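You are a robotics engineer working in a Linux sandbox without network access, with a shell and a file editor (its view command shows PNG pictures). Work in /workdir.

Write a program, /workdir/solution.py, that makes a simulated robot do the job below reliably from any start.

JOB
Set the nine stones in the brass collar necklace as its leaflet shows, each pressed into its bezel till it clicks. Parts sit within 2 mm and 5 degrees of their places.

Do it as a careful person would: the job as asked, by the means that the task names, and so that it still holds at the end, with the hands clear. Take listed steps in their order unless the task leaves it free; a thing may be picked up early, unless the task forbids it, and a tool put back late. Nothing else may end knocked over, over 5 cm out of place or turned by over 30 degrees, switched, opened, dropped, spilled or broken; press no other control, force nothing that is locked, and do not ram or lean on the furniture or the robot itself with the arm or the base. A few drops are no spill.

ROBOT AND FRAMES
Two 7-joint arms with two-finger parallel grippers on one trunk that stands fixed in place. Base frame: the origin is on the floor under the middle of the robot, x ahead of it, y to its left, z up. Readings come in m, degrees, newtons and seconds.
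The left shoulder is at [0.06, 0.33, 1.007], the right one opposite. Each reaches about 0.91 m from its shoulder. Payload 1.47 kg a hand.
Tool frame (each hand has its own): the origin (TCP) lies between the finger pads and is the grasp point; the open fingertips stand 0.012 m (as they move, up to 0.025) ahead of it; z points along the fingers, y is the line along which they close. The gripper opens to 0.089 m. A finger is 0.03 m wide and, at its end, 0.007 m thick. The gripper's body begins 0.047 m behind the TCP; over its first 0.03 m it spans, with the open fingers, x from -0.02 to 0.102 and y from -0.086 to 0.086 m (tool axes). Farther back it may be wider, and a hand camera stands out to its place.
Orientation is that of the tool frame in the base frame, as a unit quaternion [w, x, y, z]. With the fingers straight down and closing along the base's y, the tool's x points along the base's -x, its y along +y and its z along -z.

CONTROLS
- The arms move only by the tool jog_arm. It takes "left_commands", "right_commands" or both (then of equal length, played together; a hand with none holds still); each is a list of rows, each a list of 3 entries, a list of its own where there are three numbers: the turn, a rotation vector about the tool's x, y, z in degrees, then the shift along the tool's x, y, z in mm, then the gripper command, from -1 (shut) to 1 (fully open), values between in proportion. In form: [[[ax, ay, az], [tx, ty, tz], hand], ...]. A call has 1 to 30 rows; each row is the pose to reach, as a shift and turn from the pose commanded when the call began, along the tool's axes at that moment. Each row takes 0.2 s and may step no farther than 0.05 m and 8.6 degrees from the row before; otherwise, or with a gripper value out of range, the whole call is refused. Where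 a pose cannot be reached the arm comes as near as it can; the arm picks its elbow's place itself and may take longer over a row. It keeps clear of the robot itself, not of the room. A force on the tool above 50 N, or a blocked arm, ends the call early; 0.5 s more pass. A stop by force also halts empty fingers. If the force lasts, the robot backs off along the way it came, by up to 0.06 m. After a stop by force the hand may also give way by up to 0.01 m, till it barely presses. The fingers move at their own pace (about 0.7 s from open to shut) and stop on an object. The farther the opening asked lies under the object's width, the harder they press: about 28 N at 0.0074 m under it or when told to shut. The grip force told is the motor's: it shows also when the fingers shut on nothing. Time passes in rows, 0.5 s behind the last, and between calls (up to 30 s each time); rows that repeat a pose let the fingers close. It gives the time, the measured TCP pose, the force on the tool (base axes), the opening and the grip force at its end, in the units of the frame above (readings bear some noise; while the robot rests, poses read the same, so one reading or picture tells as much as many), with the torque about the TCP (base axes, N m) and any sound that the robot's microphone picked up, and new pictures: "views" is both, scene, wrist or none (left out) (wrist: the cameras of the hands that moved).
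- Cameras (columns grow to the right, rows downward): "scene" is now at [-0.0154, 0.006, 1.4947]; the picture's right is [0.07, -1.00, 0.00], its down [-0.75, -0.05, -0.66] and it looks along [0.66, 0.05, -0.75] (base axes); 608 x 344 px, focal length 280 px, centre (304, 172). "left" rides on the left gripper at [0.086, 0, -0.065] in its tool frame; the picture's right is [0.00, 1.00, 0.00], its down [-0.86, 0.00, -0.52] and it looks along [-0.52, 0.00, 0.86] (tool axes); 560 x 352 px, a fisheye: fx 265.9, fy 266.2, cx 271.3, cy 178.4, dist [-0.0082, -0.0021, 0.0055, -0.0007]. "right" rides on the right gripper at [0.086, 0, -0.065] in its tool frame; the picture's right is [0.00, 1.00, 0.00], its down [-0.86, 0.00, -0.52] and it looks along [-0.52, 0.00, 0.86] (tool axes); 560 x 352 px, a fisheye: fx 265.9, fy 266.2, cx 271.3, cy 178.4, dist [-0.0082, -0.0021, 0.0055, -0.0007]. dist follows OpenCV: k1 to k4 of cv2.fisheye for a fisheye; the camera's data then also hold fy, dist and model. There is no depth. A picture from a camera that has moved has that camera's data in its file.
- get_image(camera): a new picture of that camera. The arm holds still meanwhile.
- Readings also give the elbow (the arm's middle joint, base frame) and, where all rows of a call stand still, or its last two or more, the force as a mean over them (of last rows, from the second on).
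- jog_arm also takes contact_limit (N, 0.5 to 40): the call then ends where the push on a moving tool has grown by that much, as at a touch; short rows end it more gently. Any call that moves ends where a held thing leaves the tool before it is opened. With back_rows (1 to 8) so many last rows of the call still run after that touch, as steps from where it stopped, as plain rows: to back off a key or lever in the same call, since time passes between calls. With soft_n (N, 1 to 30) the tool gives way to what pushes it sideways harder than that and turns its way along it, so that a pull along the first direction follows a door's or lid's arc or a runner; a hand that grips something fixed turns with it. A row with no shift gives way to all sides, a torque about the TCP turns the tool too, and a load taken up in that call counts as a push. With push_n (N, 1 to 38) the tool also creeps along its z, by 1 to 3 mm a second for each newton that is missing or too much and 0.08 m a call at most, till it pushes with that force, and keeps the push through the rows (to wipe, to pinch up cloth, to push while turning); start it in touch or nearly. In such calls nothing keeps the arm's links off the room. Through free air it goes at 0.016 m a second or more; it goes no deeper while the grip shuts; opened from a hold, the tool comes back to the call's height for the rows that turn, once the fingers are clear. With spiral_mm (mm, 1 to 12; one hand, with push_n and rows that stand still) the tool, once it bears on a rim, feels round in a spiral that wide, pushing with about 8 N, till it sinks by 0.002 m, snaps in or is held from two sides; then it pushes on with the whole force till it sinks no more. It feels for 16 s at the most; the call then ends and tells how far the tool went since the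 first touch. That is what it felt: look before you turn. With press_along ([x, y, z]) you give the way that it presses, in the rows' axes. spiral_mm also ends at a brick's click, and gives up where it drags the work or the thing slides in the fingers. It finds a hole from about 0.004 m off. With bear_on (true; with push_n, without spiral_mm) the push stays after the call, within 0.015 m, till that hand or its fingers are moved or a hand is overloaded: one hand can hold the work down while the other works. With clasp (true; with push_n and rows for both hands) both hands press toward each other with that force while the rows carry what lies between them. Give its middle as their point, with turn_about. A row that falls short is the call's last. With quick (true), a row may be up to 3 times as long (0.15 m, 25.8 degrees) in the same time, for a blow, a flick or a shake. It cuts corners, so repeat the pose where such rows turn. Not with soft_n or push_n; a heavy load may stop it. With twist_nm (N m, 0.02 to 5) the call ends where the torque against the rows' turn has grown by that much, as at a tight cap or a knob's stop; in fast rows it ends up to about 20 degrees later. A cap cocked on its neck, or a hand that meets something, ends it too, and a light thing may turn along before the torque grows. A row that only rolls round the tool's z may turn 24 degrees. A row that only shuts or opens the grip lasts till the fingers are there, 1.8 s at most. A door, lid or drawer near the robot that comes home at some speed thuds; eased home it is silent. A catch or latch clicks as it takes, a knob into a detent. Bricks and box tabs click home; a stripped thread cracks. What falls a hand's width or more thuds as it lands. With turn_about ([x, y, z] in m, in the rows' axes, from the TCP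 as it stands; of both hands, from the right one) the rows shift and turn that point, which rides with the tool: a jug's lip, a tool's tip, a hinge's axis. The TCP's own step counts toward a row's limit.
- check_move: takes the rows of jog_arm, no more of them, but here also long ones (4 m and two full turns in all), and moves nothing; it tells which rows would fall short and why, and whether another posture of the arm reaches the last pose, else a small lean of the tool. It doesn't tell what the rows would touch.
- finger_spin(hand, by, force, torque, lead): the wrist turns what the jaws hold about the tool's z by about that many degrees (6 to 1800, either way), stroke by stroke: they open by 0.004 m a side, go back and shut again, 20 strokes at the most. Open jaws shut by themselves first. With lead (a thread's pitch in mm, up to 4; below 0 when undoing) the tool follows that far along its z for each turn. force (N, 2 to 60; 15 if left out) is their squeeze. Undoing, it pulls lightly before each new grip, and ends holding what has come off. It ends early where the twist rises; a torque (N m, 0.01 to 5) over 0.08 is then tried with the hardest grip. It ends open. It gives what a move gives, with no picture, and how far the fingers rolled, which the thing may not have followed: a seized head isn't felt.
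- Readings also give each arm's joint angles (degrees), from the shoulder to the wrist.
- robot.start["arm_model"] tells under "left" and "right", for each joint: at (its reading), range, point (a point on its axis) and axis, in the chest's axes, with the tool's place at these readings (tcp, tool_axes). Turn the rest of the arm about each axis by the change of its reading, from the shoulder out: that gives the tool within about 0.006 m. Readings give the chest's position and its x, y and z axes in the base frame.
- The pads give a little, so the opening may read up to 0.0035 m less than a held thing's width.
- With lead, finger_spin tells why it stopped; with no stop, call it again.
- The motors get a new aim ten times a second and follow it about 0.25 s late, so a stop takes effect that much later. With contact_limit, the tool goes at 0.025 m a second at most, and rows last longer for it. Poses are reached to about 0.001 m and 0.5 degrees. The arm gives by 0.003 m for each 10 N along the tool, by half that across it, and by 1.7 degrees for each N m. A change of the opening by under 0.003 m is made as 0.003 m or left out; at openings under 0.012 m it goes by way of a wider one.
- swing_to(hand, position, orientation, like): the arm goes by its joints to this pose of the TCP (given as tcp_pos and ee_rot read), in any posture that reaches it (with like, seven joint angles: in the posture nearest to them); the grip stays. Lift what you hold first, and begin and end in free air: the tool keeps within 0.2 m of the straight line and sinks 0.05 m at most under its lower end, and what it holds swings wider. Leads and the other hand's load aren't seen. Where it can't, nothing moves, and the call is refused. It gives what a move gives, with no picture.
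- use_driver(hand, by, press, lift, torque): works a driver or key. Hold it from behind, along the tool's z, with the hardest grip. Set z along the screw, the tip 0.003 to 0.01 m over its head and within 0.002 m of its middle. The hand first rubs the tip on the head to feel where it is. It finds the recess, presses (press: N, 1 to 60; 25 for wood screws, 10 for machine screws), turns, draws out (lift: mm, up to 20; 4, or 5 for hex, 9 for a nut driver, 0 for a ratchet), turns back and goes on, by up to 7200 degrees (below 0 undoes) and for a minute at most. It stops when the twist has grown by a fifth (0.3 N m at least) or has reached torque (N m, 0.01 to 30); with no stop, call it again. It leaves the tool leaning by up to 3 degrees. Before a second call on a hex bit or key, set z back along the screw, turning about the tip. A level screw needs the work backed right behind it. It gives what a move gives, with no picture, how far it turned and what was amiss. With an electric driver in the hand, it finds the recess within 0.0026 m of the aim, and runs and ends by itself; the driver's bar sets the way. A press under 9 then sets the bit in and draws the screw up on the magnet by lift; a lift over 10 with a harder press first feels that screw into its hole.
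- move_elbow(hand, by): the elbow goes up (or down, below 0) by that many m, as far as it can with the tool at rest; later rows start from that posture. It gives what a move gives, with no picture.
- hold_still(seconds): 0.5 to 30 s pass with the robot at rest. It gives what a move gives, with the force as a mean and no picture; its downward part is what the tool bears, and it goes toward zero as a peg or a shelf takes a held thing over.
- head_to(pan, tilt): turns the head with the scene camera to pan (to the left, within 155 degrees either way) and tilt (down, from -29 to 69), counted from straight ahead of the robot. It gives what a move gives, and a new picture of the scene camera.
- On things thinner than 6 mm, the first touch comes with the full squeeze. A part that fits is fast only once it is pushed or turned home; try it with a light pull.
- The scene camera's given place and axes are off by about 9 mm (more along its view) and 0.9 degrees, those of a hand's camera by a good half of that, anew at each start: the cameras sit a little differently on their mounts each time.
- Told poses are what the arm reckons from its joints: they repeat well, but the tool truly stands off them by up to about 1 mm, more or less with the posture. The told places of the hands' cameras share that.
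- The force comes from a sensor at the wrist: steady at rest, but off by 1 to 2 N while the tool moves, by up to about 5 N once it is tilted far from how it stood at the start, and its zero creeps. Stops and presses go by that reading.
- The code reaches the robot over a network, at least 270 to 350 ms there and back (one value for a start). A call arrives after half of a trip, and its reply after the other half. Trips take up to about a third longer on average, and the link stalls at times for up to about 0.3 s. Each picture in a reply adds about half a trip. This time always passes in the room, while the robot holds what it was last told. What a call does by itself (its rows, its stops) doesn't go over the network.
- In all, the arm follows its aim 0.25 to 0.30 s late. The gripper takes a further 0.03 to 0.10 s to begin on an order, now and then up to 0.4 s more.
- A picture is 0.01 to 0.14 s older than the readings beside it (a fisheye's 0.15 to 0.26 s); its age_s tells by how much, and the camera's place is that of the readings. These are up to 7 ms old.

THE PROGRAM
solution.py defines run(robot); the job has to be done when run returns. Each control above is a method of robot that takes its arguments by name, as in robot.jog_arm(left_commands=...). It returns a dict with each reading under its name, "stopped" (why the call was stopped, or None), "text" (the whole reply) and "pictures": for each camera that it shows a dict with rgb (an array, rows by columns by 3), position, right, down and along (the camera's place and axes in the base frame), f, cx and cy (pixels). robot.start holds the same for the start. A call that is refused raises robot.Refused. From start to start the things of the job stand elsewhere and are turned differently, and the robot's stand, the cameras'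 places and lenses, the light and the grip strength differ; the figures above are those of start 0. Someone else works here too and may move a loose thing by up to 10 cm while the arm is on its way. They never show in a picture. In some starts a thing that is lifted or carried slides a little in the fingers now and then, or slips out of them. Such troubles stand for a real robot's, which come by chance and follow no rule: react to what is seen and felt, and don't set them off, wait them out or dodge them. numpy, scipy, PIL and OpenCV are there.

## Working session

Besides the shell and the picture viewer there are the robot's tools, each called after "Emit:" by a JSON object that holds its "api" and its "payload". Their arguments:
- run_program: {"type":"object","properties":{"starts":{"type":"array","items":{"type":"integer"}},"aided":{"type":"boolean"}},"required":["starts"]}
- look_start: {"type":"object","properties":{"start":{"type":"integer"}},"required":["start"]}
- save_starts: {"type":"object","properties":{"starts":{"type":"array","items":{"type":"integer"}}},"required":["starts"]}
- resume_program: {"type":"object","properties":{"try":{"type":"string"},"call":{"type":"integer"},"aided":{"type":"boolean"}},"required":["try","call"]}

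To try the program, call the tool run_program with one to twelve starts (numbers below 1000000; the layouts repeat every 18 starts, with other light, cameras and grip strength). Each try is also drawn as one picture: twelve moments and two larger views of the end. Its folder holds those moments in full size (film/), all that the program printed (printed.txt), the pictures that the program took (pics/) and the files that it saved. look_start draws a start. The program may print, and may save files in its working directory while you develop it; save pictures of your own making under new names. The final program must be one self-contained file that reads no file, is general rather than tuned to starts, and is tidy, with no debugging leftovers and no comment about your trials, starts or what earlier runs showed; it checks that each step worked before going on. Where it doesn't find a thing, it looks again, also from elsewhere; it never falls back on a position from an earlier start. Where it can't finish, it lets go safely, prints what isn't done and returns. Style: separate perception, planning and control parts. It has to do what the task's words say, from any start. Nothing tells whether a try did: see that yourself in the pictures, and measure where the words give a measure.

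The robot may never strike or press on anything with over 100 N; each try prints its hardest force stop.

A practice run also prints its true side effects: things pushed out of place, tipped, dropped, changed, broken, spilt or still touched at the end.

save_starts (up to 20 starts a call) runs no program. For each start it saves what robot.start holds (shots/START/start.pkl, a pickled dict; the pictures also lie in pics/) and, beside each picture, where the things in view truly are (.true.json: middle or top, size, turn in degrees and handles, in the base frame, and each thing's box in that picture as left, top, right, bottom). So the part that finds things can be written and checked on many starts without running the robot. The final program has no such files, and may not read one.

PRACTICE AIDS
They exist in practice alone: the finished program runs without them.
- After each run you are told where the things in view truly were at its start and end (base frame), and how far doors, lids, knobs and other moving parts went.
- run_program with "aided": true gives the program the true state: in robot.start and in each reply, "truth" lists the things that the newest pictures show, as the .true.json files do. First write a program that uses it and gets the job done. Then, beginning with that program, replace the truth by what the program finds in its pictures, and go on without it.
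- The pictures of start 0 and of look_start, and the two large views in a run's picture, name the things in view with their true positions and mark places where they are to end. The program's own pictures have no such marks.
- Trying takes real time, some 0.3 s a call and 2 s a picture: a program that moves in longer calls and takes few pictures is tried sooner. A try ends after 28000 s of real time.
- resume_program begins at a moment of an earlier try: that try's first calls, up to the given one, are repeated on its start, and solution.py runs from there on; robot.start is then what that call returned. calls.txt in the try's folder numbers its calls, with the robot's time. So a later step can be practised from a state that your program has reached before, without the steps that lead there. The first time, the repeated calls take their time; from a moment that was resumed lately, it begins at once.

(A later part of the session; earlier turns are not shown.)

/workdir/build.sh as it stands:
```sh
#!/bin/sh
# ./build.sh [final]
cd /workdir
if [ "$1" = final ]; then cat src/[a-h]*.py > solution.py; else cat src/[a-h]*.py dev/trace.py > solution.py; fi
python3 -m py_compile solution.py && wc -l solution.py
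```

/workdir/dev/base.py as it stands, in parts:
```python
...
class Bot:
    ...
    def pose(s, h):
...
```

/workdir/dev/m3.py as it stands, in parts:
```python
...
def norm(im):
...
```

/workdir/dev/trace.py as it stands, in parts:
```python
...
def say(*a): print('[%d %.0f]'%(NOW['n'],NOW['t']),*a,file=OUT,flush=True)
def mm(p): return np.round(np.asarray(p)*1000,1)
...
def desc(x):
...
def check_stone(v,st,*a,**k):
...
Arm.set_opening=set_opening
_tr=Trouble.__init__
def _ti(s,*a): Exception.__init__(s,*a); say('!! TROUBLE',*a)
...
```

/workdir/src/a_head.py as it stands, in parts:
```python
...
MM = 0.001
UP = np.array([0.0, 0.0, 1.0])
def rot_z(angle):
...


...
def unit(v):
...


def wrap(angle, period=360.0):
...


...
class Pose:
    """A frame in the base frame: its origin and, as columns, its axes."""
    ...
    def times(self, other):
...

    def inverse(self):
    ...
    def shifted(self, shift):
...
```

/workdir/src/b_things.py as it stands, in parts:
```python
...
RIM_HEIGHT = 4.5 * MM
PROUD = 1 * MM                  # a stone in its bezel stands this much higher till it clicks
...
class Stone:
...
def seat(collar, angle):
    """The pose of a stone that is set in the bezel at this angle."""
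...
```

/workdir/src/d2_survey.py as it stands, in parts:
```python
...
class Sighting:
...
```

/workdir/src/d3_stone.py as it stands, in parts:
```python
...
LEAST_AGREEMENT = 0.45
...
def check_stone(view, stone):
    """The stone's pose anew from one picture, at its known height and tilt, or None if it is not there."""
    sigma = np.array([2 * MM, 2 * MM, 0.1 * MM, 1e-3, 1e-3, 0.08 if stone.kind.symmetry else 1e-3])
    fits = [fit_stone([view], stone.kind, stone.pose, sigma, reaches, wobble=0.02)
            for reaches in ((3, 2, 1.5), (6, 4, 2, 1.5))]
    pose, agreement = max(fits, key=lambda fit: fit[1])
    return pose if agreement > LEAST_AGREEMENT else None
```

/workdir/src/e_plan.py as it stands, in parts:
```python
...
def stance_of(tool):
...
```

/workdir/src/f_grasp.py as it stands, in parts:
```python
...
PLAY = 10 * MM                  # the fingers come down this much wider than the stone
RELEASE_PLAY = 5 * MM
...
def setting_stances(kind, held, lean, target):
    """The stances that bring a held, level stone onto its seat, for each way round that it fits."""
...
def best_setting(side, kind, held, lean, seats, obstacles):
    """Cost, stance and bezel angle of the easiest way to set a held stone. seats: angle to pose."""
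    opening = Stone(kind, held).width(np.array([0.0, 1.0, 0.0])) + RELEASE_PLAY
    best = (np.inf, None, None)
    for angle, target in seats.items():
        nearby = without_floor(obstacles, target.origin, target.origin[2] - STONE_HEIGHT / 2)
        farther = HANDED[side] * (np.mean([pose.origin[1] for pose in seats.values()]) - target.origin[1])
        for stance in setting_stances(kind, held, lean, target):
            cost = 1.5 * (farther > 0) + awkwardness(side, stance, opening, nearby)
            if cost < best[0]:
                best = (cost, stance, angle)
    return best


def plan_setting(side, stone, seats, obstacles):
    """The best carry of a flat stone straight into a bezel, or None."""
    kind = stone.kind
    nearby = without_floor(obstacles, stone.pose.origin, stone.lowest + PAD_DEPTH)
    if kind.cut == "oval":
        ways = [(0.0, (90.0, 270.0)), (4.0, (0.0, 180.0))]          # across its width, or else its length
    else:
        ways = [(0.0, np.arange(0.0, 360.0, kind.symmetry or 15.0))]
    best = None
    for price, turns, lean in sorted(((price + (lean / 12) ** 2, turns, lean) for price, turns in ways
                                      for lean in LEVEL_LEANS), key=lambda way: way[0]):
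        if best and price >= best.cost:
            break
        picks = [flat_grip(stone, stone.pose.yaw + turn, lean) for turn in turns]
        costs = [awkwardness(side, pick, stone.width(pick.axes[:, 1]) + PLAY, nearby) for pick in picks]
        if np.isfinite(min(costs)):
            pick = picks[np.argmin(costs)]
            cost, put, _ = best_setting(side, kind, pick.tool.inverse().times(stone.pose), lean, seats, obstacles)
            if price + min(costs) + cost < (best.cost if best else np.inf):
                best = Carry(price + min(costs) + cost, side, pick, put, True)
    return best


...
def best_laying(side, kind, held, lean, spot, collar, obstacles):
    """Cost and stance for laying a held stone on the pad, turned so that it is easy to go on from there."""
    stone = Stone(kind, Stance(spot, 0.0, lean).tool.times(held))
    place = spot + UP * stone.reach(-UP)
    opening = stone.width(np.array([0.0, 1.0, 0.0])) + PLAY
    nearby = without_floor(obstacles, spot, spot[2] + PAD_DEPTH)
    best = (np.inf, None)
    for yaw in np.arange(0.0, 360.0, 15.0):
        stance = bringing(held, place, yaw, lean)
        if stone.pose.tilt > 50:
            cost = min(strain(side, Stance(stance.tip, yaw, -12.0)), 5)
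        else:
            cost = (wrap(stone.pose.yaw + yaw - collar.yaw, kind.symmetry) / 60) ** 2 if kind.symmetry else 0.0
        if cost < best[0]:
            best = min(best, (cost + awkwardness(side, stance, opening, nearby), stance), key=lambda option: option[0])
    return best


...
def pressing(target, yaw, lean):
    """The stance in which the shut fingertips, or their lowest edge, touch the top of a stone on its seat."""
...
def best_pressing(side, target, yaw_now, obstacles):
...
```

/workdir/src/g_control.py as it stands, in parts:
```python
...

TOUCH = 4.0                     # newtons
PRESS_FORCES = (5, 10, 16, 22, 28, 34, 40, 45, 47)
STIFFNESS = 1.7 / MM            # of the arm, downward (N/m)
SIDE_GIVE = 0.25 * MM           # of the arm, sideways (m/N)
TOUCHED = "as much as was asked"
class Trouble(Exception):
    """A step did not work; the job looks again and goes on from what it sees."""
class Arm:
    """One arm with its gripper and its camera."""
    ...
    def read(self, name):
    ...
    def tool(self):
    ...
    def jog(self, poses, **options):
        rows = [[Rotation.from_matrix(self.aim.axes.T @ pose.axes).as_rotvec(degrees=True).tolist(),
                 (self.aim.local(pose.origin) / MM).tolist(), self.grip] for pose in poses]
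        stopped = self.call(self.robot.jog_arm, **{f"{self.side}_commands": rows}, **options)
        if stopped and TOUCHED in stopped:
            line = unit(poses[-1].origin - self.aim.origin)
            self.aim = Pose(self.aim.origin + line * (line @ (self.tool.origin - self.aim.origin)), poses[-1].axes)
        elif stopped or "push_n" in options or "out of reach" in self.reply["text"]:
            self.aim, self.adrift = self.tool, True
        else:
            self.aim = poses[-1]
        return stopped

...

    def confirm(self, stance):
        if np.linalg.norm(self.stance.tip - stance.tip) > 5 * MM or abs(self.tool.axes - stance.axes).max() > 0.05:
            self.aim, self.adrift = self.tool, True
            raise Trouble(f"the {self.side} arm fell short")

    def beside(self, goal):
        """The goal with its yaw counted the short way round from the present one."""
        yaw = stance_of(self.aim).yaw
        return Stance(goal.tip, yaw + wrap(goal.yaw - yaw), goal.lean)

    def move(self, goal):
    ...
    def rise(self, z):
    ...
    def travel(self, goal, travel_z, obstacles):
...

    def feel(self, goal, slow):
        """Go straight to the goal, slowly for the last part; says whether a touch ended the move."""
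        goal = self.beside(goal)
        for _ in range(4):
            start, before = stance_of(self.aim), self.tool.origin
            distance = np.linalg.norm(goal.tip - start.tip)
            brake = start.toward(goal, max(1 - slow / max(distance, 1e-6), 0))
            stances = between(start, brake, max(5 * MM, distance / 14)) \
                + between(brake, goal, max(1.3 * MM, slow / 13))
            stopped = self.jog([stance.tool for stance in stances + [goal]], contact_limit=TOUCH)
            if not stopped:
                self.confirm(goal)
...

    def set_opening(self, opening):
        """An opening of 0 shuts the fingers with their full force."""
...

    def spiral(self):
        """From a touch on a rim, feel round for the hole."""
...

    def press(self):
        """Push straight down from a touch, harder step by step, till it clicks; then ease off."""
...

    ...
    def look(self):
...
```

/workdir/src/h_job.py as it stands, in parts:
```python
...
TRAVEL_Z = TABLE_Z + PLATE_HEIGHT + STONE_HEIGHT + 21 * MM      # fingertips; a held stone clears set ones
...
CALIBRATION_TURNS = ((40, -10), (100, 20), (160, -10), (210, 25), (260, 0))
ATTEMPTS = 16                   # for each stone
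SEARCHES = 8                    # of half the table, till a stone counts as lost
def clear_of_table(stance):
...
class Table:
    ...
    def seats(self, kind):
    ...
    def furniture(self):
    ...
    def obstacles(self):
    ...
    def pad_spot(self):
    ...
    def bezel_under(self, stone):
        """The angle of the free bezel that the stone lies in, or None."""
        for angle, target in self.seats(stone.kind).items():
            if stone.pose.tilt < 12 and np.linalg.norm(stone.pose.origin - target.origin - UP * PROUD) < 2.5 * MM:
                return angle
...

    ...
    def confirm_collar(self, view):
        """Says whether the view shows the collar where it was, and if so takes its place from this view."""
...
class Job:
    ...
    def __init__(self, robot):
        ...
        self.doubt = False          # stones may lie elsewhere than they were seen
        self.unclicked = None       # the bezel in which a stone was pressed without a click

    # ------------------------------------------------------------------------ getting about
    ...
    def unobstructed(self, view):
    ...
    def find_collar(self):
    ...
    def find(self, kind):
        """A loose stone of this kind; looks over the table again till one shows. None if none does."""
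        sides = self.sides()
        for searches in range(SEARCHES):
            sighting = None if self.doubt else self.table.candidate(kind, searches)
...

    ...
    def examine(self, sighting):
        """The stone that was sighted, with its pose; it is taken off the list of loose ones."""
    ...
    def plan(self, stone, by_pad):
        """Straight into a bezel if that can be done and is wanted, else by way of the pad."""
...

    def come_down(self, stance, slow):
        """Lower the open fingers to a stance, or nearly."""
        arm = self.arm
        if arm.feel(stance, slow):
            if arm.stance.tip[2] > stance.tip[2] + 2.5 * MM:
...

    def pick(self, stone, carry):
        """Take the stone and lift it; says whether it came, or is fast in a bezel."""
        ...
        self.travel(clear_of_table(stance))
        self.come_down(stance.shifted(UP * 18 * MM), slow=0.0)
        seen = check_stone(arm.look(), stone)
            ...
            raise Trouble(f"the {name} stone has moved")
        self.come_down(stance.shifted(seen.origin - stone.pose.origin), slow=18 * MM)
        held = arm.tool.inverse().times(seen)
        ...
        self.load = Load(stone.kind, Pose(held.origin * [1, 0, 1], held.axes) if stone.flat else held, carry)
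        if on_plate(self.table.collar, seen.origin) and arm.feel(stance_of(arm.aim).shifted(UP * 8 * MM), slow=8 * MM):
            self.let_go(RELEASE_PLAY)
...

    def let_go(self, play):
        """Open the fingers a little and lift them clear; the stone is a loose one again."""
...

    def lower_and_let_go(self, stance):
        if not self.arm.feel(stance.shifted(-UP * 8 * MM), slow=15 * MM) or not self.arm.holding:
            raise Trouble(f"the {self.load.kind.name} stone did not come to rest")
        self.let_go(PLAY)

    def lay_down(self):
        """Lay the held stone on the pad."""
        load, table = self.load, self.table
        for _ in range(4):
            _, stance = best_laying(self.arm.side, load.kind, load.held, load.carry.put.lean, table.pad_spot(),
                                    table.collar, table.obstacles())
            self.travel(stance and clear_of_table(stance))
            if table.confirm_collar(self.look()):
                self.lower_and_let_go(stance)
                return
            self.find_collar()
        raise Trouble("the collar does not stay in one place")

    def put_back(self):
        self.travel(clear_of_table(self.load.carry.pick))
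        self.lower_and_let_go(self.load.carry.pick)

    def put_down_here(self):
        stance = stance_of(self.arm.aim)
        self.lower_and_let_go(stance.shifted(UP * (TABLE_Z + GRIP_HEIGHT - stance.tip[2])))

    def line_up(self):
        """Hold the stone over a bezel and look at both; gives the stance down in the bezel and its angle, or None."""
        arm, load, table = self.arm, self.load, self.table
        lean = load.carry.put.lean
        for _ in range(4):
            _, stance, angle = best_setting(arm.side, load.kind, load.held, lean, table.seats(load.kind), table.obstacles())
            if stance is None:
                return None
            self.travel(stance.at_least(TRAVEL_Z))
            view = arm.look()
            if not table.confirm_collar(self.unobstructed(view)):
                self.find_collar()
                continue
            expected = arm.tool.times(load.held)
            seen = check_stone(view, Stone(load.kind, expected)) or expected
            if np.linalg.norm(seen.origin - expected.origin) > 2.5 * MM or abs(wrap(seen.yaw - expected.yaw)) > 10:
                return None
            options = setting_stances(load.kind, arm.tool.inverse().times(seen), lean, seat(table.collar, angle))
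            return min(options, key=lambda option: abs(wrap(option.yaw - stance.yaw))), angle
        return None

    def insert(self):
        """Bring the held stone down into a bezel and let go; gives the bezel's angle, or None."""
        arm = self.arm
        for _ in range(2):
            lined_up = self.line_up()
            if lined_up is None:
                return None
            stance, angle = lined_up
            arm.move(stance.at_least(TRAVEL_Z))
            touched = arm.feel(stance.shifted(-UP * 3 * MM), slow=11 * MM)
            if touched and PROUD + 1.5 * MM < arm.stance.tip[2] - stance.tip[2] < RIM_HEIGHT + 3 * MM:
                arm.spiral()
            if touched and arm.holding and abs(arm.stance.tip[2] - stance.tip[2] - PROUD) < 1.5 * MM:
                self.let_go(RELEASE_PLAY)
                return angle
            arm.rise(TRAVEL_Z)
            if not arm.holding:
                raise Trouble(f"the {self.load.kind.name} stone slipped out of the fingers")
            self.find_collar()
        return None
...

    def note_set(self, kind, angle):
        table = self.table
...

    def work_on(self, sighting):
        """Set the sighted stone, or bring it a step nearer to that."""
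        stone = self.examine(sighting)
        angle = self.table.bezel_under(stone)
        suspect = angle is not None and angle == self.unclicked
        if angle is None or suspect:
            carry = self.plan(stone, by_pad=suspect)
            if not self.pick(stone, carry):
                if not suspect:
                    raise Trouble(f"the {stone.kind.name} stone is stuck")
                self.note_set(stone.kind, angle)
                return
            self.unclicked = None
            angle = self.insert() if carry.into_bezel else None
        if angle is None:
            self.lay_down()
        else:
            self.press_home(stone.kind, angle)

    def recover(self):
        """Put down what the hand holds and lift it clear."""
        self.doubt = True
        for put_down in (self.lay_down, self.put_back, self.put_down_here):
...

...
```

```bash
cd /workdir && cp -r src src_013 && python3 - <<'EOF'
import re
def sub(path, old, new):
    s=open(path).read()
    assert s.count(old)==1, (path, old[:60], s.count(old))
    open(path,'w').write(s.replace(old,new))
def between(path, start, end, new):
    s=open(path).read(); i=s.index(start); j=s.index(end,i)
    open(path,'w').write(s[:i]+new+s[j:])
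g='src/g_control.py'; h='src/h_job.py'
sub(g,'''TOUCH = 4.0                     # newtons
''','''TOUCH = 4.0                     # newtons
BRISK, GENTLE = 5 * MM, 1.3 * MM        # for each row of a move that may end in a touch
''')
sub(g,'''            line = unit(poses[-1].origin - self.aim.origin)
            self.aim = Pose(self.aim.origin + line * (line @ (self.tool.origin - self.aim.origin)), poses[-1].axes)
        elif stopped or "push_n" in options or "out of reach" in self.reply["text"]:''','''            self.aim = poses[-1].shifted(UP * (self.tool.origin - poses[-1].origin))
        elif stopped or "out of reach" in self.reply["text"]:''')
between(g,'    def confirm(self, stance):','    def beside(','''    def stands_at(self, stance):
        return np.linalg.norm(self.stance.tip - stance.tip) < 6 * MM and abs(self.tool.axes - stance.axes).max() < 0.05

    def confirm(self, stance):
        """In free air: see that the hand has come there, and count the next move from where it reads."""
        if not self.stands_at(stance):
            self.jog([self.aim] * 6)
        if not self.stands_at(stance):
            self.aim, self.adrift = self.tool, True
            raise Trouble(f"the {self.side} arm fell short")
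        self.aim = Pose(self.tool.origin, self.aim.axes)

''')
between(g,'    def feel(self, goal, slow):','    def set_opening(','''    def feel(self, goal, pace):
        """Get in line with the goal, then go straight down or up to it; says whether a touch ended the move."""
        goal = self.beside(goal)
        for _ in range(4):
            start, before = stance_of(self.aim), self.tool.origin
            height = start.tip[2] - goal.tip[2]
            in_line = goal.shifted(UP * height)
            stances = between(start, in_line) + between(in_line, goal, max(pace, abs(height) / 24))
            stopped = self.jog([stance.tool for stance in stances + [goal]], contact_limit=TOUCH)
            if not stopped:
                self.confirm(goal)
                return False
            if TOUCHED not in stopped:
                raise Trouble(stopped)
            if np.linalg.norm(self.tool.origin - before) < 0.8 * MM:
                break
        return True

    def touch_down(self, stance, above=7 * MM, below=7 * MM):
        """Come down on something that is expected at this stance; gives the height of the touch over it, or None."""
        if self.feel(stance.shifted(UP * above), BRISK) or self.feel(stance.shifted(-UP * below), GENTLE):
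            return self.stance.tip[2] - stance.tip[2]
        return None

''')
between(g,'    def spiral(self):','    def press(self):','')

sub(h,'''ATTEMPTS = 16 ''','''# Where a stone is tried in turn while it stands on the bezel's rim, from where the hole was seen.
PROBES = [np.zeros(3)] + [rot_z(angle)[:, 0] * 1.3 * MM for angle in (180, 0, 120, 300, 240, 60)]
ATTEMPTS = 16 ''')
sub(h,'''stone.pose.tilt < 12 and np.linalg.norm(stone.pose.origin - target.origin - UP * PROUD) < 2.5 * MM''','''stone.pose.tilt < 20 and np.linalg.norm(stone.pose.origin - target.origin - UP * PROUD) < 3 * MM''')
sub(h,'''        self.unclicked = None       # the bezel in which a stone was pressed without a click
''','''        self.unclicked = None       # kind and bezel angle of a stone that did not click when it was to be pressed

    @property
    def clicks(self):
        return sum(arm.clicks for arm in self.arms.values())
''')
sub(h,'''        sides = self.sides()
        for searches in range(SEARCHES):''','''        if self.unclicked and self.unclicked[0] is kind:
            return Sighting(kind, seat(self.table.collar, self.unclicked[1]).origin, 1.0)
        sides = self.sides()
        for searches in range(SEARCHES):''')
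sub(h,'''    def come_down(self, stance, slow):''','''    def come_down(self, stance, pace):''')
sub(h,'''        if arm.feel(stance, slow):''','''        if arm.feel(stance, pace):''')
sub(h,'''self.come_down(stance.shifted(UP * 18 * MM), slow=0.0)''','''self.come_down(stance.shifted(UP * 18 * MM), BRISK)''')
sub(h,'''stone.pose.origin), slow=18 * MM)''','''stone.pose.origin), GENTLE)''')
sub(h,'''.shifted(UP * 8 * MM), slow=8 * MM):''','''.shifted(UP * 8 * MM), GENTLE):''')
between(h,'    def lower_and_let_go(','    def put_back(','''    def lower_and_let_go(self, stance):
        if self.arm.touch_down(stance, below=10 * MM) is None or not self.arm.holding:
            raise Trouble(f"the {self.load.kind.name} stone did not come to rest")
        self.let_go(PLAY)

    def hover(self, choose):
        """Go over the stance that `choose` plans, with the collar's place checked; gives it and the view from there."""
        steady = False
        for _ in range(4):
            stance, before = choose(), self.table.collar
            self.travel(stance and clear_of_table(stance))
            view = self.arm.look()
            if self.table.confirm_collar(self.unobstructed(view)) or steady:
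                return stance, view
            self.find_collar()
            steady = np.linalg.norm(self.table.collar.origin - before.origin) < 3 * MM
        raise Trouble("the collar does not stay in one place")

    def lay_down(self):
        """Lay the held stone on the pad."""
        load, table = self.load, self.table
        stance, _ = self.hover(lambda: best_laying(self.arm.side, load.kind, load.held, load.carry.put.lean,
                                                   table.pad_spot(), table.collar, table.obstacles())[1])
        self.lower_and_let_go(stance)

''')
between(h,'    def line_up(self):','    def note_set(','''    def line_up(self):
        """Hold the stone over a bezel and look at both; gives the stance down in the bezel, and the bezel's angle."""
        arm, table, kind, held = self.arm, self.table, self.load.kind, self.load.held
        lean = self.load.carry.put.lean
        stance, view = self.hover(lambda: best_setting(arm.side, kind, held, lean, table.seats(kind), table.obstacles())[1])
        expected = arm.tool.times(held)
        seen = check_stone(view, Stone(kind, expected)) or expected
        if np.linalg.norm(seen.origin - expected.origin) > 2.5 * MM or abs(wrap(seen.yaw - expected.yaw)) > 10:
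            raise Trouble(f"the {kind.name} stone has slid in the fingers")
        angle, target = min(table.seats(kind).items(), key=lambda item: np.linalg.norm(item[1].origin - seen.origin))
        options = setting_stances(kind, arm.tool.inverse().times(seen), lean, target)
        return min(options, key=lambda option: abs(wrap(option.yaw - stance.yaw))), angle

    def insert(self):
        """Bring the held stone down into a bezel and let go; gives the bezel's angle."""
        arm, name, clicks = self.arm, self.load.kind.name, self.clicks
        for _ in range(2):
            stance, angle = self.line_up()
            for probe in PROBES:
                arm.rise(stance.tip[2] + 14 * MM)
                height = arm.touch_down(stance.shifted(rot_z(stance.yaw) @ probe), above=8 * MM, below=5 * MM)
                if not arm.holding:
                    raise Trouble(f"the {name} stone slipped out of the fingers")
                if height is None or height > RIM_HEIGHT + 3 * MM:
                    break
                if height < PROUD + 1.4 * MM or self.clicks > clicks:
                    self.let_go(RELEASE_PLAY)
                    return angle
            self.find_collar()
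        raise Trouble(f"the {name} stone does not go into its bezel")

    def press_home(self, kind, angle):
        """Press the stone that lies in this bezel with the shut fingertips till it clicks."""
        arm, table, clicks = self.arm, self.table, self.clicks
        arm.rise(TRAVEL_Z)
        arm.set_opening(0.0)
        stance, _ = self.hover(lambda: best_pressing(arm.side, seat(table.collar, angle), arm.stance.yaw, table.furniture()))
        self.unclicked = (kind, angle)
        height = arm.touch_down(pressing(seat(table.collar, angle), stance.yaw, stance.lean), above=5 * MM)
        if self.clicks == clicks:
            if height is None or not -3.5 * MM < height < 2.5 * MM:
                raise Trouble(f"the {kind.name} stone is not down in its bezel")
            arm.press()
        if self.clicks == clicks:
            raise Trouble(f"the {kind.name} stone did not click")
        self.unclicked = None

''')
between(h,'    def work_on(','    def recover(','''    def work_on(self, sighting):
        """Set the sighted stone, or bring it a step nearer to that."""
        unclicked, self.unclicked, clicks = self.unclicked, None, self.clicks
        stone = self.examine(sighting)
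        kind, angle = stone.kind, self.table.bezel_under(stone)
        if angle is None or unclicked == (kind, angle):
            carry = self.plan(stone, by_pad=angle is not None)
            if not self.pick(stone, carry):
                if angle is None:
                    raise Trouble(f"the {kind.name} stone is stuck")
                self.note_set(kind, angle)              # it bears a pull: it has clicked before
                return
            if not carry.into_bezel:
                self.lay_down()
                return
            angle = self.insert()
        if self.clicks == clicks:
            self.press_home(kind, angle)
        self.note_set(kind, angle)
        self.arm.rise(TRAVEL_Z)

''')
sub('src/d3_stone.py','''    return pose if agreement > LEAST_AGREEMENT else None''','''    return pose if agreement > 0.7 * LEAST_AGREEMENT else None''')
sub('src/f_grasp.py','''    """Cost, stance and bezel angle of the easiest way to set a held stone. seats: angle to pose."""''','''    """Cost and stance of the easiest way to set a held stone. seats: angle to pose."""''')
sub('src/f_grasp.py','''    best = (np.inf, None, None)
    for angle, target in seats.items():''','''    best = (np.inf, None)
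    for target in seats.values():''')
sub('src/f_grasp.py','''                best = (cost, stance, angle)''','''                best = (cost, stance)''')
sub('src/f_grasp.py','''cost, put, _ = best_setting''','''cost, put = best_setting''')
t='dev/trace.py'
sub(t,'''_tr=Trouble.__init__''','''_sa=Arm.stands_at
def stands_at(s,st):
    r=_sa(s,st)
    if not r: say('    off',s.side[0],desc(s.stance),'want',desc(st),s.reply[s.side+'_joint angles'])
    return r
Arm.stands_at=stands_at
_td=Arm.touch_down
def touch_down(s,st,**k):
    r=_td(s,st,**k); say('    touch_down',None if r is None else mm((s.stance.tip-st.tip)@rot_z(st.yaw))); return r
Arm.touch_down=touch_down
_tr=Trouble.__init__''')
EOF
./build.sh
```

```text
2028 solution.py
```

Emit:
{"api": "run_program", "payload": {"starts": [0,14,2,3,5,6,7,8,9,10,11,12], "aided": true}}

```text
start 0: the program ran to its end; ended at 964 s after 492 calls; force stops 0; side effects: none; picture: runs/015_start0/film.png
truly, at the start (base frame, m): brass collar on its setting block middle [0.645, 0.011, 0.758], turned 2.0 degrees; square red stone middle [0.599, 0.209, 0.752], turned -17.0 degrees; round white stone middle [0.605, -0.291, 0.753], turned 168.0 degrees; oval green stone middle [0.621, -0.245, 0.753], turned 3.0 degrees; round pink stone middle [0.684, 0.338, 0.753], turned 43.0 degrees; large purple stone middle [0.537, 0.346, 0.751], turned -102.0 degrees; round pink stone middle [0.617, -0.174, 0.752], turned -165.0 degrees; oval green stone middle [0.751, 0.26, 0.753], turned 51.0 degrees; round white stone middle [0.7, 0.296, 0.753], turned -67.0 degrees; square red stone middle [0.758, -0.195, 0.751], turned 117.0 degrees
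truly, at the end (base frame, m): brass collar on its setting block middle [0.646, 0.011, 0.758], turned 2.0 degrees; square red stone middle [0.742, 0.051, 0.779], turned -178.0 degrees; round white stone middle [0.556, 0.009, 0.779], turned -152.0 degrees; oval green stone middle [0.717, -0.015, 0.779], turned -179.0 degrees; round pink stone middle [0.688, -0.037, 0.779], turned 84.0 degrees; large purple stone middle [0.648, -0.047, 0.779], turned 179.0 degrees; round pink stone middle [0.607, -0.04, 0.779], turned -113.0 degrees; oval green stone middle [0.576, -0.02, 0.779], turned -180.0 degrees; round white stone middle [0.736, 0.016, 0.779], turned 43.0 degrees; square red stone middle [0.547, 0.044, 0.779], turned 92.0 degrees; grey stone board middle [0.649, 0.283, 0.743], turned -85.0 degrees; blue stone board middle [0.655, -0.251, 0.743], turned -100.0 degrees
Trying again: the fingers missed the green stone.
All nine stones are set.

start 14: the program ran to its end; ended at 3274 s after 1689 calls; force stops 0; side effects: none; picture: runs/015_start14/film.png
truly, at the start (base frame, m): brass collar on its setting block middle [0.585, 0.123, 0.758], turned 160.0 degrees; square red stone middle [0.731, 0.328, 0.747], turned -3.0 degrees; round white stone middle [0.709, -0.086, 0.751], turned 70.0 degrees; oval green stone middle [0.525, -0.131, 0.747], turned -17.0 degrees; round pink stone middle [0.526, 0.408, 0.753], turned -28.0 degrees; large purple stone middle [0.521, 0.322, 0.753], turned -65.0 degrees; round pink stone middle [0.531, -0.194, 0.747], turned 111.0 degrees; oval green stone middle [0.622, 0.408, 0.753], turned 140.0 degrees; round white stone middle [0.639, 0.312, 0.753], turned -76.0 degrees; square red stone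 middle [0.667, -0.123, 0.753], turned 83.0 degrees; blue stone board middle [0.66, -0.151, 0.743], turned -97.0 degrees; grey stone board middle [0.6, 0.376, 0.743], turned -93.0 degrees
truly, at the end (base frame, m): brass collar on its setting block middle [0.585, 0.123, 0.758], turned 160.0 degrees; square red stone middle [0.481, 0.122, 0.779], turned 70.0 degrees; round white stone middle [0.5, 0.152, 0.779], turned -119.0 degrees; oval green stone middle [0.661, 0.126, 0.779], turned 159.0 degrees; round pink stone middle [0.564, 0.183, 0.779], turned 43.0 degrees; large purple stone middle [0.605, 0.178, 0.779], turned -21.0 degrees; round pink stone middle [0.64, 0.156, 0.779], turned -158.0 degrees; oval green stone middle [0.529, 0.174, 0.779], turned -22.0 degrees; round white stone middle [0.67, 0.091, 0.779], turned -64.0 degrees; square red stone middle [0.691, -0.062, 0.749], turned -164.0 degrees; grey stone board middle [0.6, 0.376, 0.743], turned -93.0 degrees
Trying again: stopped in row 12 (right hand): the held thing left the tool; the commanded pose is now the measured one.
Trying again: stopped in row 3 (left hand): the held thing left the tool; the commanded pose is now the measured one.
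Trying again: stopped in row 7 (right hand): the held thing left the tool; the commanded pose is now the measured one.
Trying again: neither hand can take the red stone where it lies.
Trying again: the left arm fell short.
Trying again: the left arm fell short.
Trying again: neither hand can take the red stone where it lies.
Trying again: neither hand can take the red stone where it lies.
Trying again: neither hand can take the red stone where it lies.
Trying again: neither hand can take the red stone where it lies.
Trying again: neither hand can take the red stone where it lies.
Trying again: neither hand can take the red stone where it lies.
Trying again: neither hand can take the red stone where it lies.
Trying again: neither hand can take the red stone where it lies.
Trying again: neither hand can take the red stone where it lies.
Trying again: neither hand can take the red stone where it lies.
Trying again: neither hand can take the red stone where it lies.
Trying again: neither hand can take the red stone where it lies.
Trying again: neither hand can take the red stone where it lies.
Trying again: neither hand can take the red stone where it lies.
Not done, these stones are not set: red.

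start 2: the program ran to its end; ended at 999 s after 518 calls; force stops 0; side effects: none; picture: runs/015_start2/film.png
truly, at the start (base frame, m): brass collar on its setting block middle [0.589, 0.018, 0.758], turned -92.0 degrees; square red stone middle [0.517, 0.202, 0.75], turned -44.0 degrees; round white stone middle [0.71, -0.295, 0.747], turned -26.0 degrees; oval green stone middle [0.648, -0.233, 0.753], turned 40.0 degrees; round pink stone middle [0.495, 0.305, 0.753], turned -99.0 degrees; large purple stone middle [0.669, 0.311, 0.751], turned 177.0 degrees; round pink stone middle [0.506, -0.219, 0.753], turned 134.0 degrees; oval green stone middle [0.598, 0.281, 0.753], turned 20.0 degrees; round white stone middle [0.49, 0.244, 0.753], turned 80.0 degrees; square red stone middle [0.642, -0.168, 0.753], turned -143.0 degrees; blue stone board middle [0.574, -0.221, 0.743], turned -95.0 degrees; grey stone board middle [0.556, 0.292, 0.743], turned -73.0 degrees
truly, at the end (base frame, m): brass collar on its setting block middle [0.588, 0.018, 0.758], turned -92.0 degrees; square red stone middle [0.628, 0.115, 0.779], turned -2.0 degrees; round white stone middle [0.588, -0.072, 0.779], turned 22.0 degrees; oval green stone middle [0.558, -0.051, 0.779], turned 92.0 degrees; round pink stone middle [0.54, 0.06, 0.779], turned -143.0 degrees; large purple stone middle [0.53, 0.02, 0.779], turned 87.0 degrees; round pink stone middle [0.538, -0.021, 0.779], turned 159.0 degrees; oval green stone middle [0.562, 0.09, 0.779], turned 90.0 degrees; round white stone middle [0.593, 0.108, 0.779], turned 73.0 degrees; square red stone middle [0.622, -0.081, 0.779], turned -91.0 degrees; grey stone board middle [0.556, 0.292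, 0.743], turned -73.0 degrees; blue stone board middle [0.574, -0.221, 0.743], turned -95.0 degrees; crank handle middle [0.715, 0.529, 0.759], turned -90.0 degrees
Trying again: no white stone lies where one was seen.
Trying again: no white stone lies where one was seen.
Trying again: no white stone lies where one was seen.
Trying again: no white stone lies where one was seen.
Trying again: no white stone lies where one was seen.
Trying again: no white stone lies where one was seen.
All nine stones are set.

start 3: the program ran to its end; ended at 778 s after 389 calls; force stops 0; side effects: none; picture: runs/015_start3/film.png
truly, at the start (base frame, m): brass collar on its setting block middle [0.472, 0.094, 0.758], turned 25.0 degrees; square red stone middle [0.443, 0.36, 0.753], turned 67.0 degrees; round white stone middle [0.401, -0.115, 0.753], turned -147.0 degrees; oval green stone middle [0.474, -0.098, 0.753], turned -161.0 degrees; round pink stone middle [0.432, 0.29, 0.753], turned -90.0 degrees; large purple stone middle [0.474, 0.275, 0.753], turned 1.0 degrees; round pink stone middle [0.589, -0.179, 0.753], turned 112.0 degrees; oval green stone middle [0.545, 0.264, 0.753], turned -48.0 degrees; round white stone middle [0.612, 0.364, 0.751], turned -122.0 degrees; square red stone middle [0.498, -0.186, 0.753], turned 27.0 degrees; grey stone board middle [0.5, 0.32, 0.743], turned -90.0 degrees; blue stone board middle [0.503, -0.156, 0.743], turned -87.0 degrees; crank handle middle [0.615, 0.579, 0.759], turned -90.0 degrees
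truly, at the end (base frame, m): brass collar on its setting block middle [0.473, 0.093, 0.758], turned 25.0 degrees; square red stone middle [0.546, 0.168, 0.779], turned 25.0 degrees; round white stone middle [0.39, 0.057, 0.779], turned -119.0 degrees; oval green stone middle [0.421, 0.038, 0.779], turned 23.0 degrees; round pink stone middle [0.53, 0.066, 0.779], turned 123.0 degrees; large purple stone middle [0.497, 0.041, 0.779], turned -155.0 degrees; round pink stone middle [0.456, 0.032, 0.779], turned -152.0 degrees; oval green stone middle [0.548, 0.098, 0.779], turned -156.0 degrees; round white stone middle [0.554, 0.133, 0.779], turned 146.0 degrees; square red stone middle [0.368, 0.085, 0.779], turned 25.0 degrees; grey stone board middle [0.5, 0.32, 0.743], turned -90.0 degrees; crank handle middle [0.615, 0.579, 0.759], turned -90.0 degrees; spindle cap middle [0.685, 0.55, 0.747], turned 90.0 degrees; empty yellow core middle [0.685, 0.61, 0.771], turned -90.0 degrees; blue stone board middle [0.503, -0.156, 0.743], turned -87.0 degrees
All nine stones are set.

start 5: the program ran to its end; ended at 832 s after 418 calls; force stops 0; side effects: none; picture: runs/015_start5/film.png
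truly, at the start (base frame, m): brass collar on its setting block middle [0.533, -0.002, 0.758], turned -12.0 degrees; square red stone middle [0.587, 0.187, 0.753], turned 164.0 degrees; round white stone middle [0.474, -0.339, 0.753], turned 34.0 degrees; oval green stone middle [0.65, -0.195, 0.747], turned 94.0 degrees; round pink stone middle [0.44, 0.229, 0.753], turned -120.0 degrees; large purple stone middle [0.53, 0.261, 0.753], turned -154.0 degrees; round pink stone middle [0.591, -0.306, 0.753], turned 129.0 degrees; oval green stone middle [0.469, 0.158, 0.753], turned 9.0 degrees; round white stone middle [0.583, 0.264, 0.753], turned -145.0 degrees; square red stone middle [0.492, -0.216, 0.75], turned -86.0 degrees; grey stone board middle [0.516, 0.204, 0.743], turned -91.0 degrees; blue stone board middle [0.512, -0.288, 0.743], turned -81.0 degrees
truly, at the end (base frame, m): brass collar on its setting block middle [0.533, -0.002, 0.758], turned -12.0 degrees; square red stone middle [0.445, 0.054, 0.779], turned 168.0 degrees; round white stone middle [0.621, -0.019, 0.779], turned 63.0 degrees; oval green stone middle [0.596, -0.044, 0.779], turned 166.0 degrees; round pink stone middle [0.483, -0.042, 0.779], turned -142.0 degrees; large purple stone middle [0.521, -0.059, 0.779], turned 171.0 degrees; round pink stone middle [0.562, -0.059, 0.779], turned -150.0 degrees; oval green stone middle [0.458, -0.015, 0.779], turned -11.0 degrees; round white stone middle [0.445, 0.018, 0.779], turned -112.0 degrees; square red stone middle [0.636, 0.013, 0.779], turned 168.0 degrees; blue stone board middle [0.512, -0.288, 0.743], turned -81.0 degrees; crank handle middle [0.665, 0.479, 0.759], turned -90.0 degrees; grey stone board middle [0.516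, 0.204, 0.743], turned -91.0 degrees; empty yellow core middle [0.735, 0.51, 0.771], turned -90.0 degrees
Trying again: the green stone has slid in the fingers.
All nine stones are set.

start 6: the program ran to its end; ended at 893 s after 454 calls; force stops 0; side effects: none; picture: runs/015_start6/film.png
truly, at the start (base frame, m): brass collar on its setting block middle [0.591, -0.077, 0.758], turned 65.0 degrees; square red stone middle [0.612, 0.126, 0.753], turned -180.0 degrees; round white stone middle [0.517, -0.309, 0.752], turned -105.0 degrees; oval green stone middle [0.615, -0.331, 0.753], turned -46.0 degrees; round pink stone middle [0.497, 0.23, 0.753], turned 103.0 degrees; large purple stone middle [0.573, 0.186, 0.753], turned 148.0 degrees; round pink stone middle [0.693, -0.36, 0.753], turned -153.0 degrees; oval green stone middle [0.677, 0.243, 0.751], turned 159.0 degrees; round white stone middle [0.713, 0.185, 0.751], turned -2.0 degrees; square red stone middle [0.564, -0.393, 0.753], turned -152.0 degrees; grey stone board middle [0.6, 0.17, 0.743], turned -90.0 degrees; blue stone board middle [0.624, -0.345, 0.743], turned -96.0 degrees
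truly, at the end (base frame, m): brass collar on its setting block middle [0.591, -0.077, 0.758], turned 65.0 degrees; square red stone middle [0.6, 0.028, 0.779], turned -115.0 degrees; round white stone middle [0.551, -0.157, 0.779], turned -96.0 degrees; oval green stone middle [0.586, -0.152, 0.779], turned -114.0 degrees; round pink stone middle [0.653, -0.061, 0.779], turned -162.0 degrees; large purple stone middle [0.643, -0.101, 0.779], turned 67.0 degrees; round pink stone middle [0.618, -0.134, 0.779], turned -2.0 degrees; oval green stone middle [0.646, -0.025, 0.779], turned 61.0 degrees; round white stone middle [0.628, 0.006, 0.779], turned 59.0 degrees; square red stone middle [0.516, -0.149, 0.779], turned -114.0 degrees; blue stone board middle [0.624, -0.345, 0.743], turned -96.0 degrees; crank handle middle [0.715, 0.429, 0.759], turned -90.0 degrees
All nine stones are set.

start 7: the program ran to its end; ended at 1640 s after 821 calls; force stops 0; side effects: none; picture: runs/015_start7/film.png
truly, at the start (base frame, m): brass collar on its setting block middle [0.581, 0.009, 0.758], turned 164.0 degrees; square red stone middle [0.628, 0.228, 0.753], turned 122.0 degrees; round white stone middle [0.627, -0.228, 0.753], turned -131.0 degrees; oval green stone middle [0.515, -0.171, 0.753], turned -110.0 degrees; round pink stone middle [0.666, 0.345, 0.753], turned -86.0 degrees; large purple stone middle [0.507, 0.218, 0.753], turned 124.0 degrees; round pink stone middle [0.536, -0.277, 0.753], turned 90.0 degrees; oval green stone middle [0.612, 0.344, 0.751], turned -12.0 degrees; round white stone middle [0.526, 0.278, 0.753], turned 143.0 degrees; square red stone middle [0.714, -0.154, 0.747], turned 2.0 degrees;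 grey stone board middle [0.595, 0.27, 0.743], turned -82.0 degrees; blue stone board middle [0.58, -0.216, 0.743], turned -84.0 degrees
truly, at the end (base frame, m): brass collar on its setting block middle [0.581, 0.008, 0.758], turned 164.0 degrees; square red stone middle [0.577, -0.006, 0.777], turned 75.0 degrees; round white stone middle [0.494, 0.031, 0.779], turned 24.0 degrees; oval green stone middle [0.521, 0.054, 0.779], turned -16.0 degrees; round pink stone middle [0.555, 0.066, 0.779], turned -8.0 degrees; large purple stone middle [0.597, 0.064, 0.779], turned 165.0 degrees; round pink stone middle [0.633, 0.044, 0.779], turned -83.0 degrees; oval green stone middle [0.656, 0.016, 0.779], turned -14.0 degrees; round white stone middle [0.667, -0.018, 0.779], turned 81.0 degrees; square red stone middle [0.477, -0.001, 0.779], turned 164.0 degrees; grey stone board middle [0.595, 0.27, 0.743], turned -82.0 degrees; blue stone board middle [0.58, -0.216, 0.743], turned -84.0 degrees; crank handle middle [0.715, 0.529, 0.759], turned -90.0 degrees
Trying again: no green stone lies where one was seen.
Trying again: neither hand can take the white stone where it lies.
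Trying again: stopped in row 6 (right hand): the held thing left the tool; the commanded pose is now the measured one.
Trying again: stopped in row 4 (left hand): the held thing left the tool; the commanded pose is now the measured one.
Not done, these stones are not set: red.

start 8: the program ran to its end; ended at 760 s after 397 calls; force stops 0; side effects: none; picture: runs/015_start8/film.png
truly, at the start (base frame, m): brass collar on its setting block middle [0.531, -0.034, 0.758], turned 79.0 degrees; square red stone middle [0.61, 0.18, 0.753], turned -95.0 degrees; round white stone middle [0.57, -0.257, 0.753], turned 5.0 degrees; oval green stone middle [0.649, -0.297, 0.753], turned 72.0 degrees; round pink stone middle [0.538, 0.147, 0.75], turned -71.0 degrees; large purple stone middle [0.507, 0.283, 0.753], turned -17.0 degrees; round pink stone middle [0.522, -0.309, 0.753], turned 61.0 degrees; oval green stone middle [0.493, 0.224, 0.753], turned -141.0 degrees; round white stone middle [0.45, 0.245, 0.753], turned 50.0 degrees; square red stone middle [0.453, -0.281, 0.753], turned 95.0 degrees; grey stone board middle [0.541, 0.221, 0.743], turned -94.0 degrees; blue stone board middle [0.55, -0.27, 0.743], turned -90.0 degrees; necklace leaflet middle [0.83, 0.031, 0.873], turned -80.0 degrees; crank handle middle [0.665, 0.479, 0.759], turned -90.0 degrees; spindle cap middle [0.735, 0.45, 0.747], turned 90.0 degrees; empty yellow core middle [0.735, 0.51, 0.771], turned -90.0 degrees
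truly, at the end (base frame, m): brass collar on its setting block middle [0.53, -0.033, 0.758], turned 79.0 degrees; square red stone middle [0.513, 0.07, 0.779], turned -11.0 degrees; round white stone middle [0.512, -0.122, 0.779], turned 133.0 degrees; oval green stone middle [0.545, -0.108, 0.779], turned 80.0 degrees; round pink stone middle [0.587, -0.003, 0.779], turned 123.0 degrees; large purple stone middle [0.587, -0.045, 0.779], turned -100.0 degrees; round pink stone middle [0.571, -0.083, 0.779], turned -140.0 degrees; oval green stone middle [0.572, 0.03, 0.779], turned -105.0 degrees; round white stone middle [0.546, 0.055, 0.779], turned -9.0 degrees; square red stone middle [0.476, -0.123, 0.779], turned 79.0 degrees; blue stone board middle [0.55, -0.27, 0.743], turned -90.0 degrees; crank handle middle [0.665, 0.479, 0.759], turned -90.0 degrees; grey stone board middle [0.541, 0.221, 0.743], turned -94.0 degrees; empty yellow core middle [0.735, 0.51, 0.771], turned -90.0 degrees
All nine stones are set.

start 9: the program ran to its end; ended at 1030 s after 516 calls; force stops 0; side effects: none; picture: runs/015_start9/film.png
truly, at the start (base frame, m): brass collar on its setting block middle [0.577, 0.126, 0.758], turned -88.0 degrees; square red stone middle [0.493, 0.367, 0.751], turned -137.0 degrees; round white stone middle [0.622, -0.195, 0.75], turned 96.0 degrees; oval green stone middle [0.552, -0.082, 0.753], turned 161.0 degrees; round pink stone middle [0.634, 0.443, 0.75], turned -21.0 degrees; large purple stone middle [0.574, 0.418, 0.753], turned 165.0 degrees; round pink stone middle [0.484, -0.095, 0.752], turned 111.0 degrees; oval green stone middle [0.644, 0.305, 0.753], turned 36.0 degrees; round white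 stone middle [0.708, 0.344, 0.753], turned 117.0 degrees; square red stone middle [0.55, -0.182, 0.753], turned -63.0 degrees; blue stone board middle [0.595, -0.122, 0.743], turned -88.0 degrees; grey stone board middle [0.606, 0.37, 0.743], turned -92.0 degrees
truly, at the end (base frame, m): brass collar on its setting block middle [0.576, 0.126, 0.758], turned -88.0 degrees; square red stone middle [0.609, 0.225, 0.779], turned -88.0 degrees; round white stone middle [0.574, 0.216, 0.779], turned -6.0 degrees; oval green stone middle [0.551, 0.054, 0.779], turned 92.0 degrees; round pink stone middle [0.526, 0.164, 0.779], turned -35.0 degrees; large purple stone middle [0.518, 0.123, 0.779], turned 91.0 degrees; round pink stone middle [0.529, 0.083, 0.779], turned -39.0 degrees; oval green stone middle [0.545, 0.195, 0.779], turned 95.0 degrees; round white stone middle [0.582, 0.036, 0.779], turned 176.0 degrees; square red stone middle [0.617, 0.03, 0.779], turned 3.0 degrees; grey stone board middle [0.606, 0.37, 0.743], turned -92.0 degrees
Trying again: the left hand has no way there.
Trying again: stopped in row 25 (left hand): the held thing left the tool; the commanded pose is now the measured one.
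All nine stones are set.

start 10: the program ran to its end; ended at 906 s after 472 calls; force stops 0; side effects: none; picture: runs/015_start10/film.png
truly, at the start (base frame, m): brass collar on its setting block middle [0.546, -0.025, 0.758], turned 105.0 degrees; square red stone middle [0.506, 0.196, 0.753], turned -107.0 degrees; round white stone middle [0.604, -0.308, 0.753], turned 179.0 degrees; oval green stone middle [0.662, -0.339, 0.75], turned -75.0 degrees; round pink stone middle [0.664, 0.219, 0.75], turned 19.0 degrees; large purple stone middle [0.46, 0.237, 0.753], turned -76.0 degrees; round pink stone middle [0.498, -0.235, 0.753], turned -96.0 degrees; oval green stone middle [0.622, 0.16, 0.753], turned -141.0 degrees; round white stone middle [0.564, 0.247, 0.753], turned -56.0 degrees; square red stone middle [0.493, -0.28, 0.753], turned -66.0 degrees; blue stone board middle [0.561, -0.279, 0.743], turned -82.0 degrees; grey stone board middle [0.55, 0.22, 0.743], turned -90.0 degrees; necklace leaflet middle [0.817, 0.018, 0.873], turned -97.0 degrees
truly, at the end (base frame, m): brass collar on its setting block middle [0.546, -0.025, 0.758], turned 105.0 degrees; square red stone middle [0.484, 0.06, 0.779], turned -165.0 degrees; round white stone middle [0.568, -0.113, 0.779], turned -21.0 degrees; oval green stone middle [0.592, -0.086, 0.779], turned 103.0 degrees; round pink stone middle [0.582, 0.027, 0.779], turned 0.0 degrees; large purple stone middle [0.602, -0.01, 0.779], turned -75.0 degrees; round pink stone middle [0.604, -0.051, 0.779], turned 16.0 degrees; oval green stone middle [0.554, 0.05, 0.779], turned -76.0 degrees; round white stone middle [0.52, 0.061, 0.779], turned 61.0 degrees; square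 red stone middle [0.537, -0.129, 0.779], turned 15.0 degrees; blue stone board middle [0.561, -0.279, 0.743], turned -82.0 degrees; crank handle middle [0.665, 0.479, 0.759], turned -90.0 degrees; grey stone board middle [0.55, 0.22, 0.743], turned -90.0 degrees; empty yellow core middle [0.735, 0.51, 0.771], turned -90.0 degrees
Trying again: no white stone lies where one was seen.
Trying again: no white stone lies where one was seen.
All nine stones are set.

start 11: the program ran to its end; ended at 2343 s after 1169 calls; force stops 0; side effects: none; picture: runs/015_start11/film.png
truly, at the start (base frame, m): brass collar on its setting block middle [0.488, -0.03, 0.758], turned -94.0 degrees; square red stone middle [0.525, 0.175, 0.753], turned -121.0 degrees; round white stone middle [0.389, -0.239, 0.753], turned -48.0 degrees; oval green stone middle [0.44, -0.305, 0.753], turned -104.0 degrees; round pink stone middle [0.347, 0.291, 0.75], turned -97.0 degrees; large purple stone middle [0.377, 0.155, 0.753], turned 60.0 degrees; round pink stone middle [0.435, -0.224, 0.75], turned -94.0 degrees; oval green stone middle [0.363, 0.25, 0.753], turned 49.0 degrees; round white stone middle [0.48, 0.219, 0.753], turned -169.0 degrees; square red stone middle [0.497, -0.298, 0.751], turned 153.0 degrees; blue stone board middle [0.386, -0.299, 0.743], turned -89.0 degrees; grey stone board middle [0.428, 0.223, 0.743], turned -86.0 degrees; necklace leaflet middle [0.729, -0.088, 0.873], turned -81.0 degrees
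truly, at the end (base frame, m): brass collar on its setting block middle [0.488, -0.03, 0.758], turned -94.0 degrees; square red stone middle [0.531, 0.065, 0.779], turned -4.0 degrees; round white stone middle [0.483, -0.12, 0.779], turned 25.0 degrees; oval green stone middle [0.504, -0.03, 0.777], turned -89.0 degrees; round pink stone middle [0.442, 0.014, 0.779], turned -128.0 degrees; large purple stone middle [0.43, -0.026, 0.779], turned 86.0 degrees; round pink stone middle [0.436, -0.067, 0.779], turned 129.0 degrees; oval green stone middle [0.455, -0.098, 0.779], turned -94.0 degrees; round white stone middle [0.496, 0.06, 0.779], turned 154.0 degrees; square red stone middle [0.543, -0.032, 0.777], turned 0.0 degrees; blue stone board middle [0.386, -0.299, 0.743], turned -89.0 degrees; crank handle middle [0.565, 0.479, 0.759], turned -90.0 degrees; empty yellow core middle [0.635, 0.51, 0.771], turned -90.0 degrees; grey stone board middle [0.428, 0.223, 0.743], turned -86.0 degrees; spindle cap middle [0.635, 0.45, 0.747], turned 90.0 degrees; thread guide middle [0.7, 0.51, 0.776], turned -90.0 degrees
Trying again: the fingers missed the green stone.
Trying again: no white stone lies where one was seen.
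Not done, these stones are not set: green, red.

start 12: the program ran to its end; ended at 811 s after 406 calls; force stops 0; side effects: none; picture: runs/015_start12/film.png
truly, at the start (base frame, m): brass collar on its setting block middle [0.536, 0.07, 0.758], turned -167.0 degrees; square red stone middle [0.447, 0.345, 0.753], turned 31.0 degrees; round white stone middle [0.555, -0.136, 0.753], turned -161.0 degrees; oval green stone middle [0.508, -0.215, 0.751], turned 1.0 degrees; round pink stone middle [0.473, 0.388, 0.753], turned -120.0 degrees; large purple stone middle [0.597, 0.249, 0.753], turned -56.0 degrees; round pink stone middle [0.627, -0.161, 0.753], turned -134.0 degrees; oval green stone middle [0.609, 0.301, 0.753], turned 62.0 degrees; round white stone middle [0.631, 0.342, 0.753], turned -23.0 degrees; square red stone middle [0.649, -0.118, 0.753], turned 69.0 degrees; grey stone board middle [0.529, 0.331, 0.743], turned -101.0 degrees; blue stone board middle [0.572, -0.136, 0.743], turned -85.0 degrees; necklace leaflet middle [0.811, 0.08, 0.873], turned -89.0 degrees; crank handle middle [0.665, 0.579, 0.759], turned -90.0 degrees
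truly, at the end (base frame, m): brass collar on its setting block middle [0.537, 0.07, 0.758], turned -167.0 degrees; square red stone middle [0.64, 0.055, 0.779], turned 103.0 degrees; round white stone middle [0.449, 0.048, 0.779], turned -34.0 degrees; oval green stone middle [0.462, 0.081, 0.779], turned 15.0 degrees; round pink stone middle [0.566, 0.126, 0.779], turned -37.0 degrees; large purple stone middle [0.524, 0.126, 0.779], turned -168.0 degrees; round pink stone middle [0.486, 0.109, 0.779], turned -39.0 degrees; oval green stone middle [0.599, 0.112, 0.779], turned -168.0 degrees; round white stone middle [0.625, 0.088, 0.779], turned 48.0 degrees; grey stone board middle [0.529, 0.332, 0.743], turned -101.0 degrees; crank handle middle [0.665, 0.579, 0.759], turned -90.0 degrees
All nine stones are set.
```

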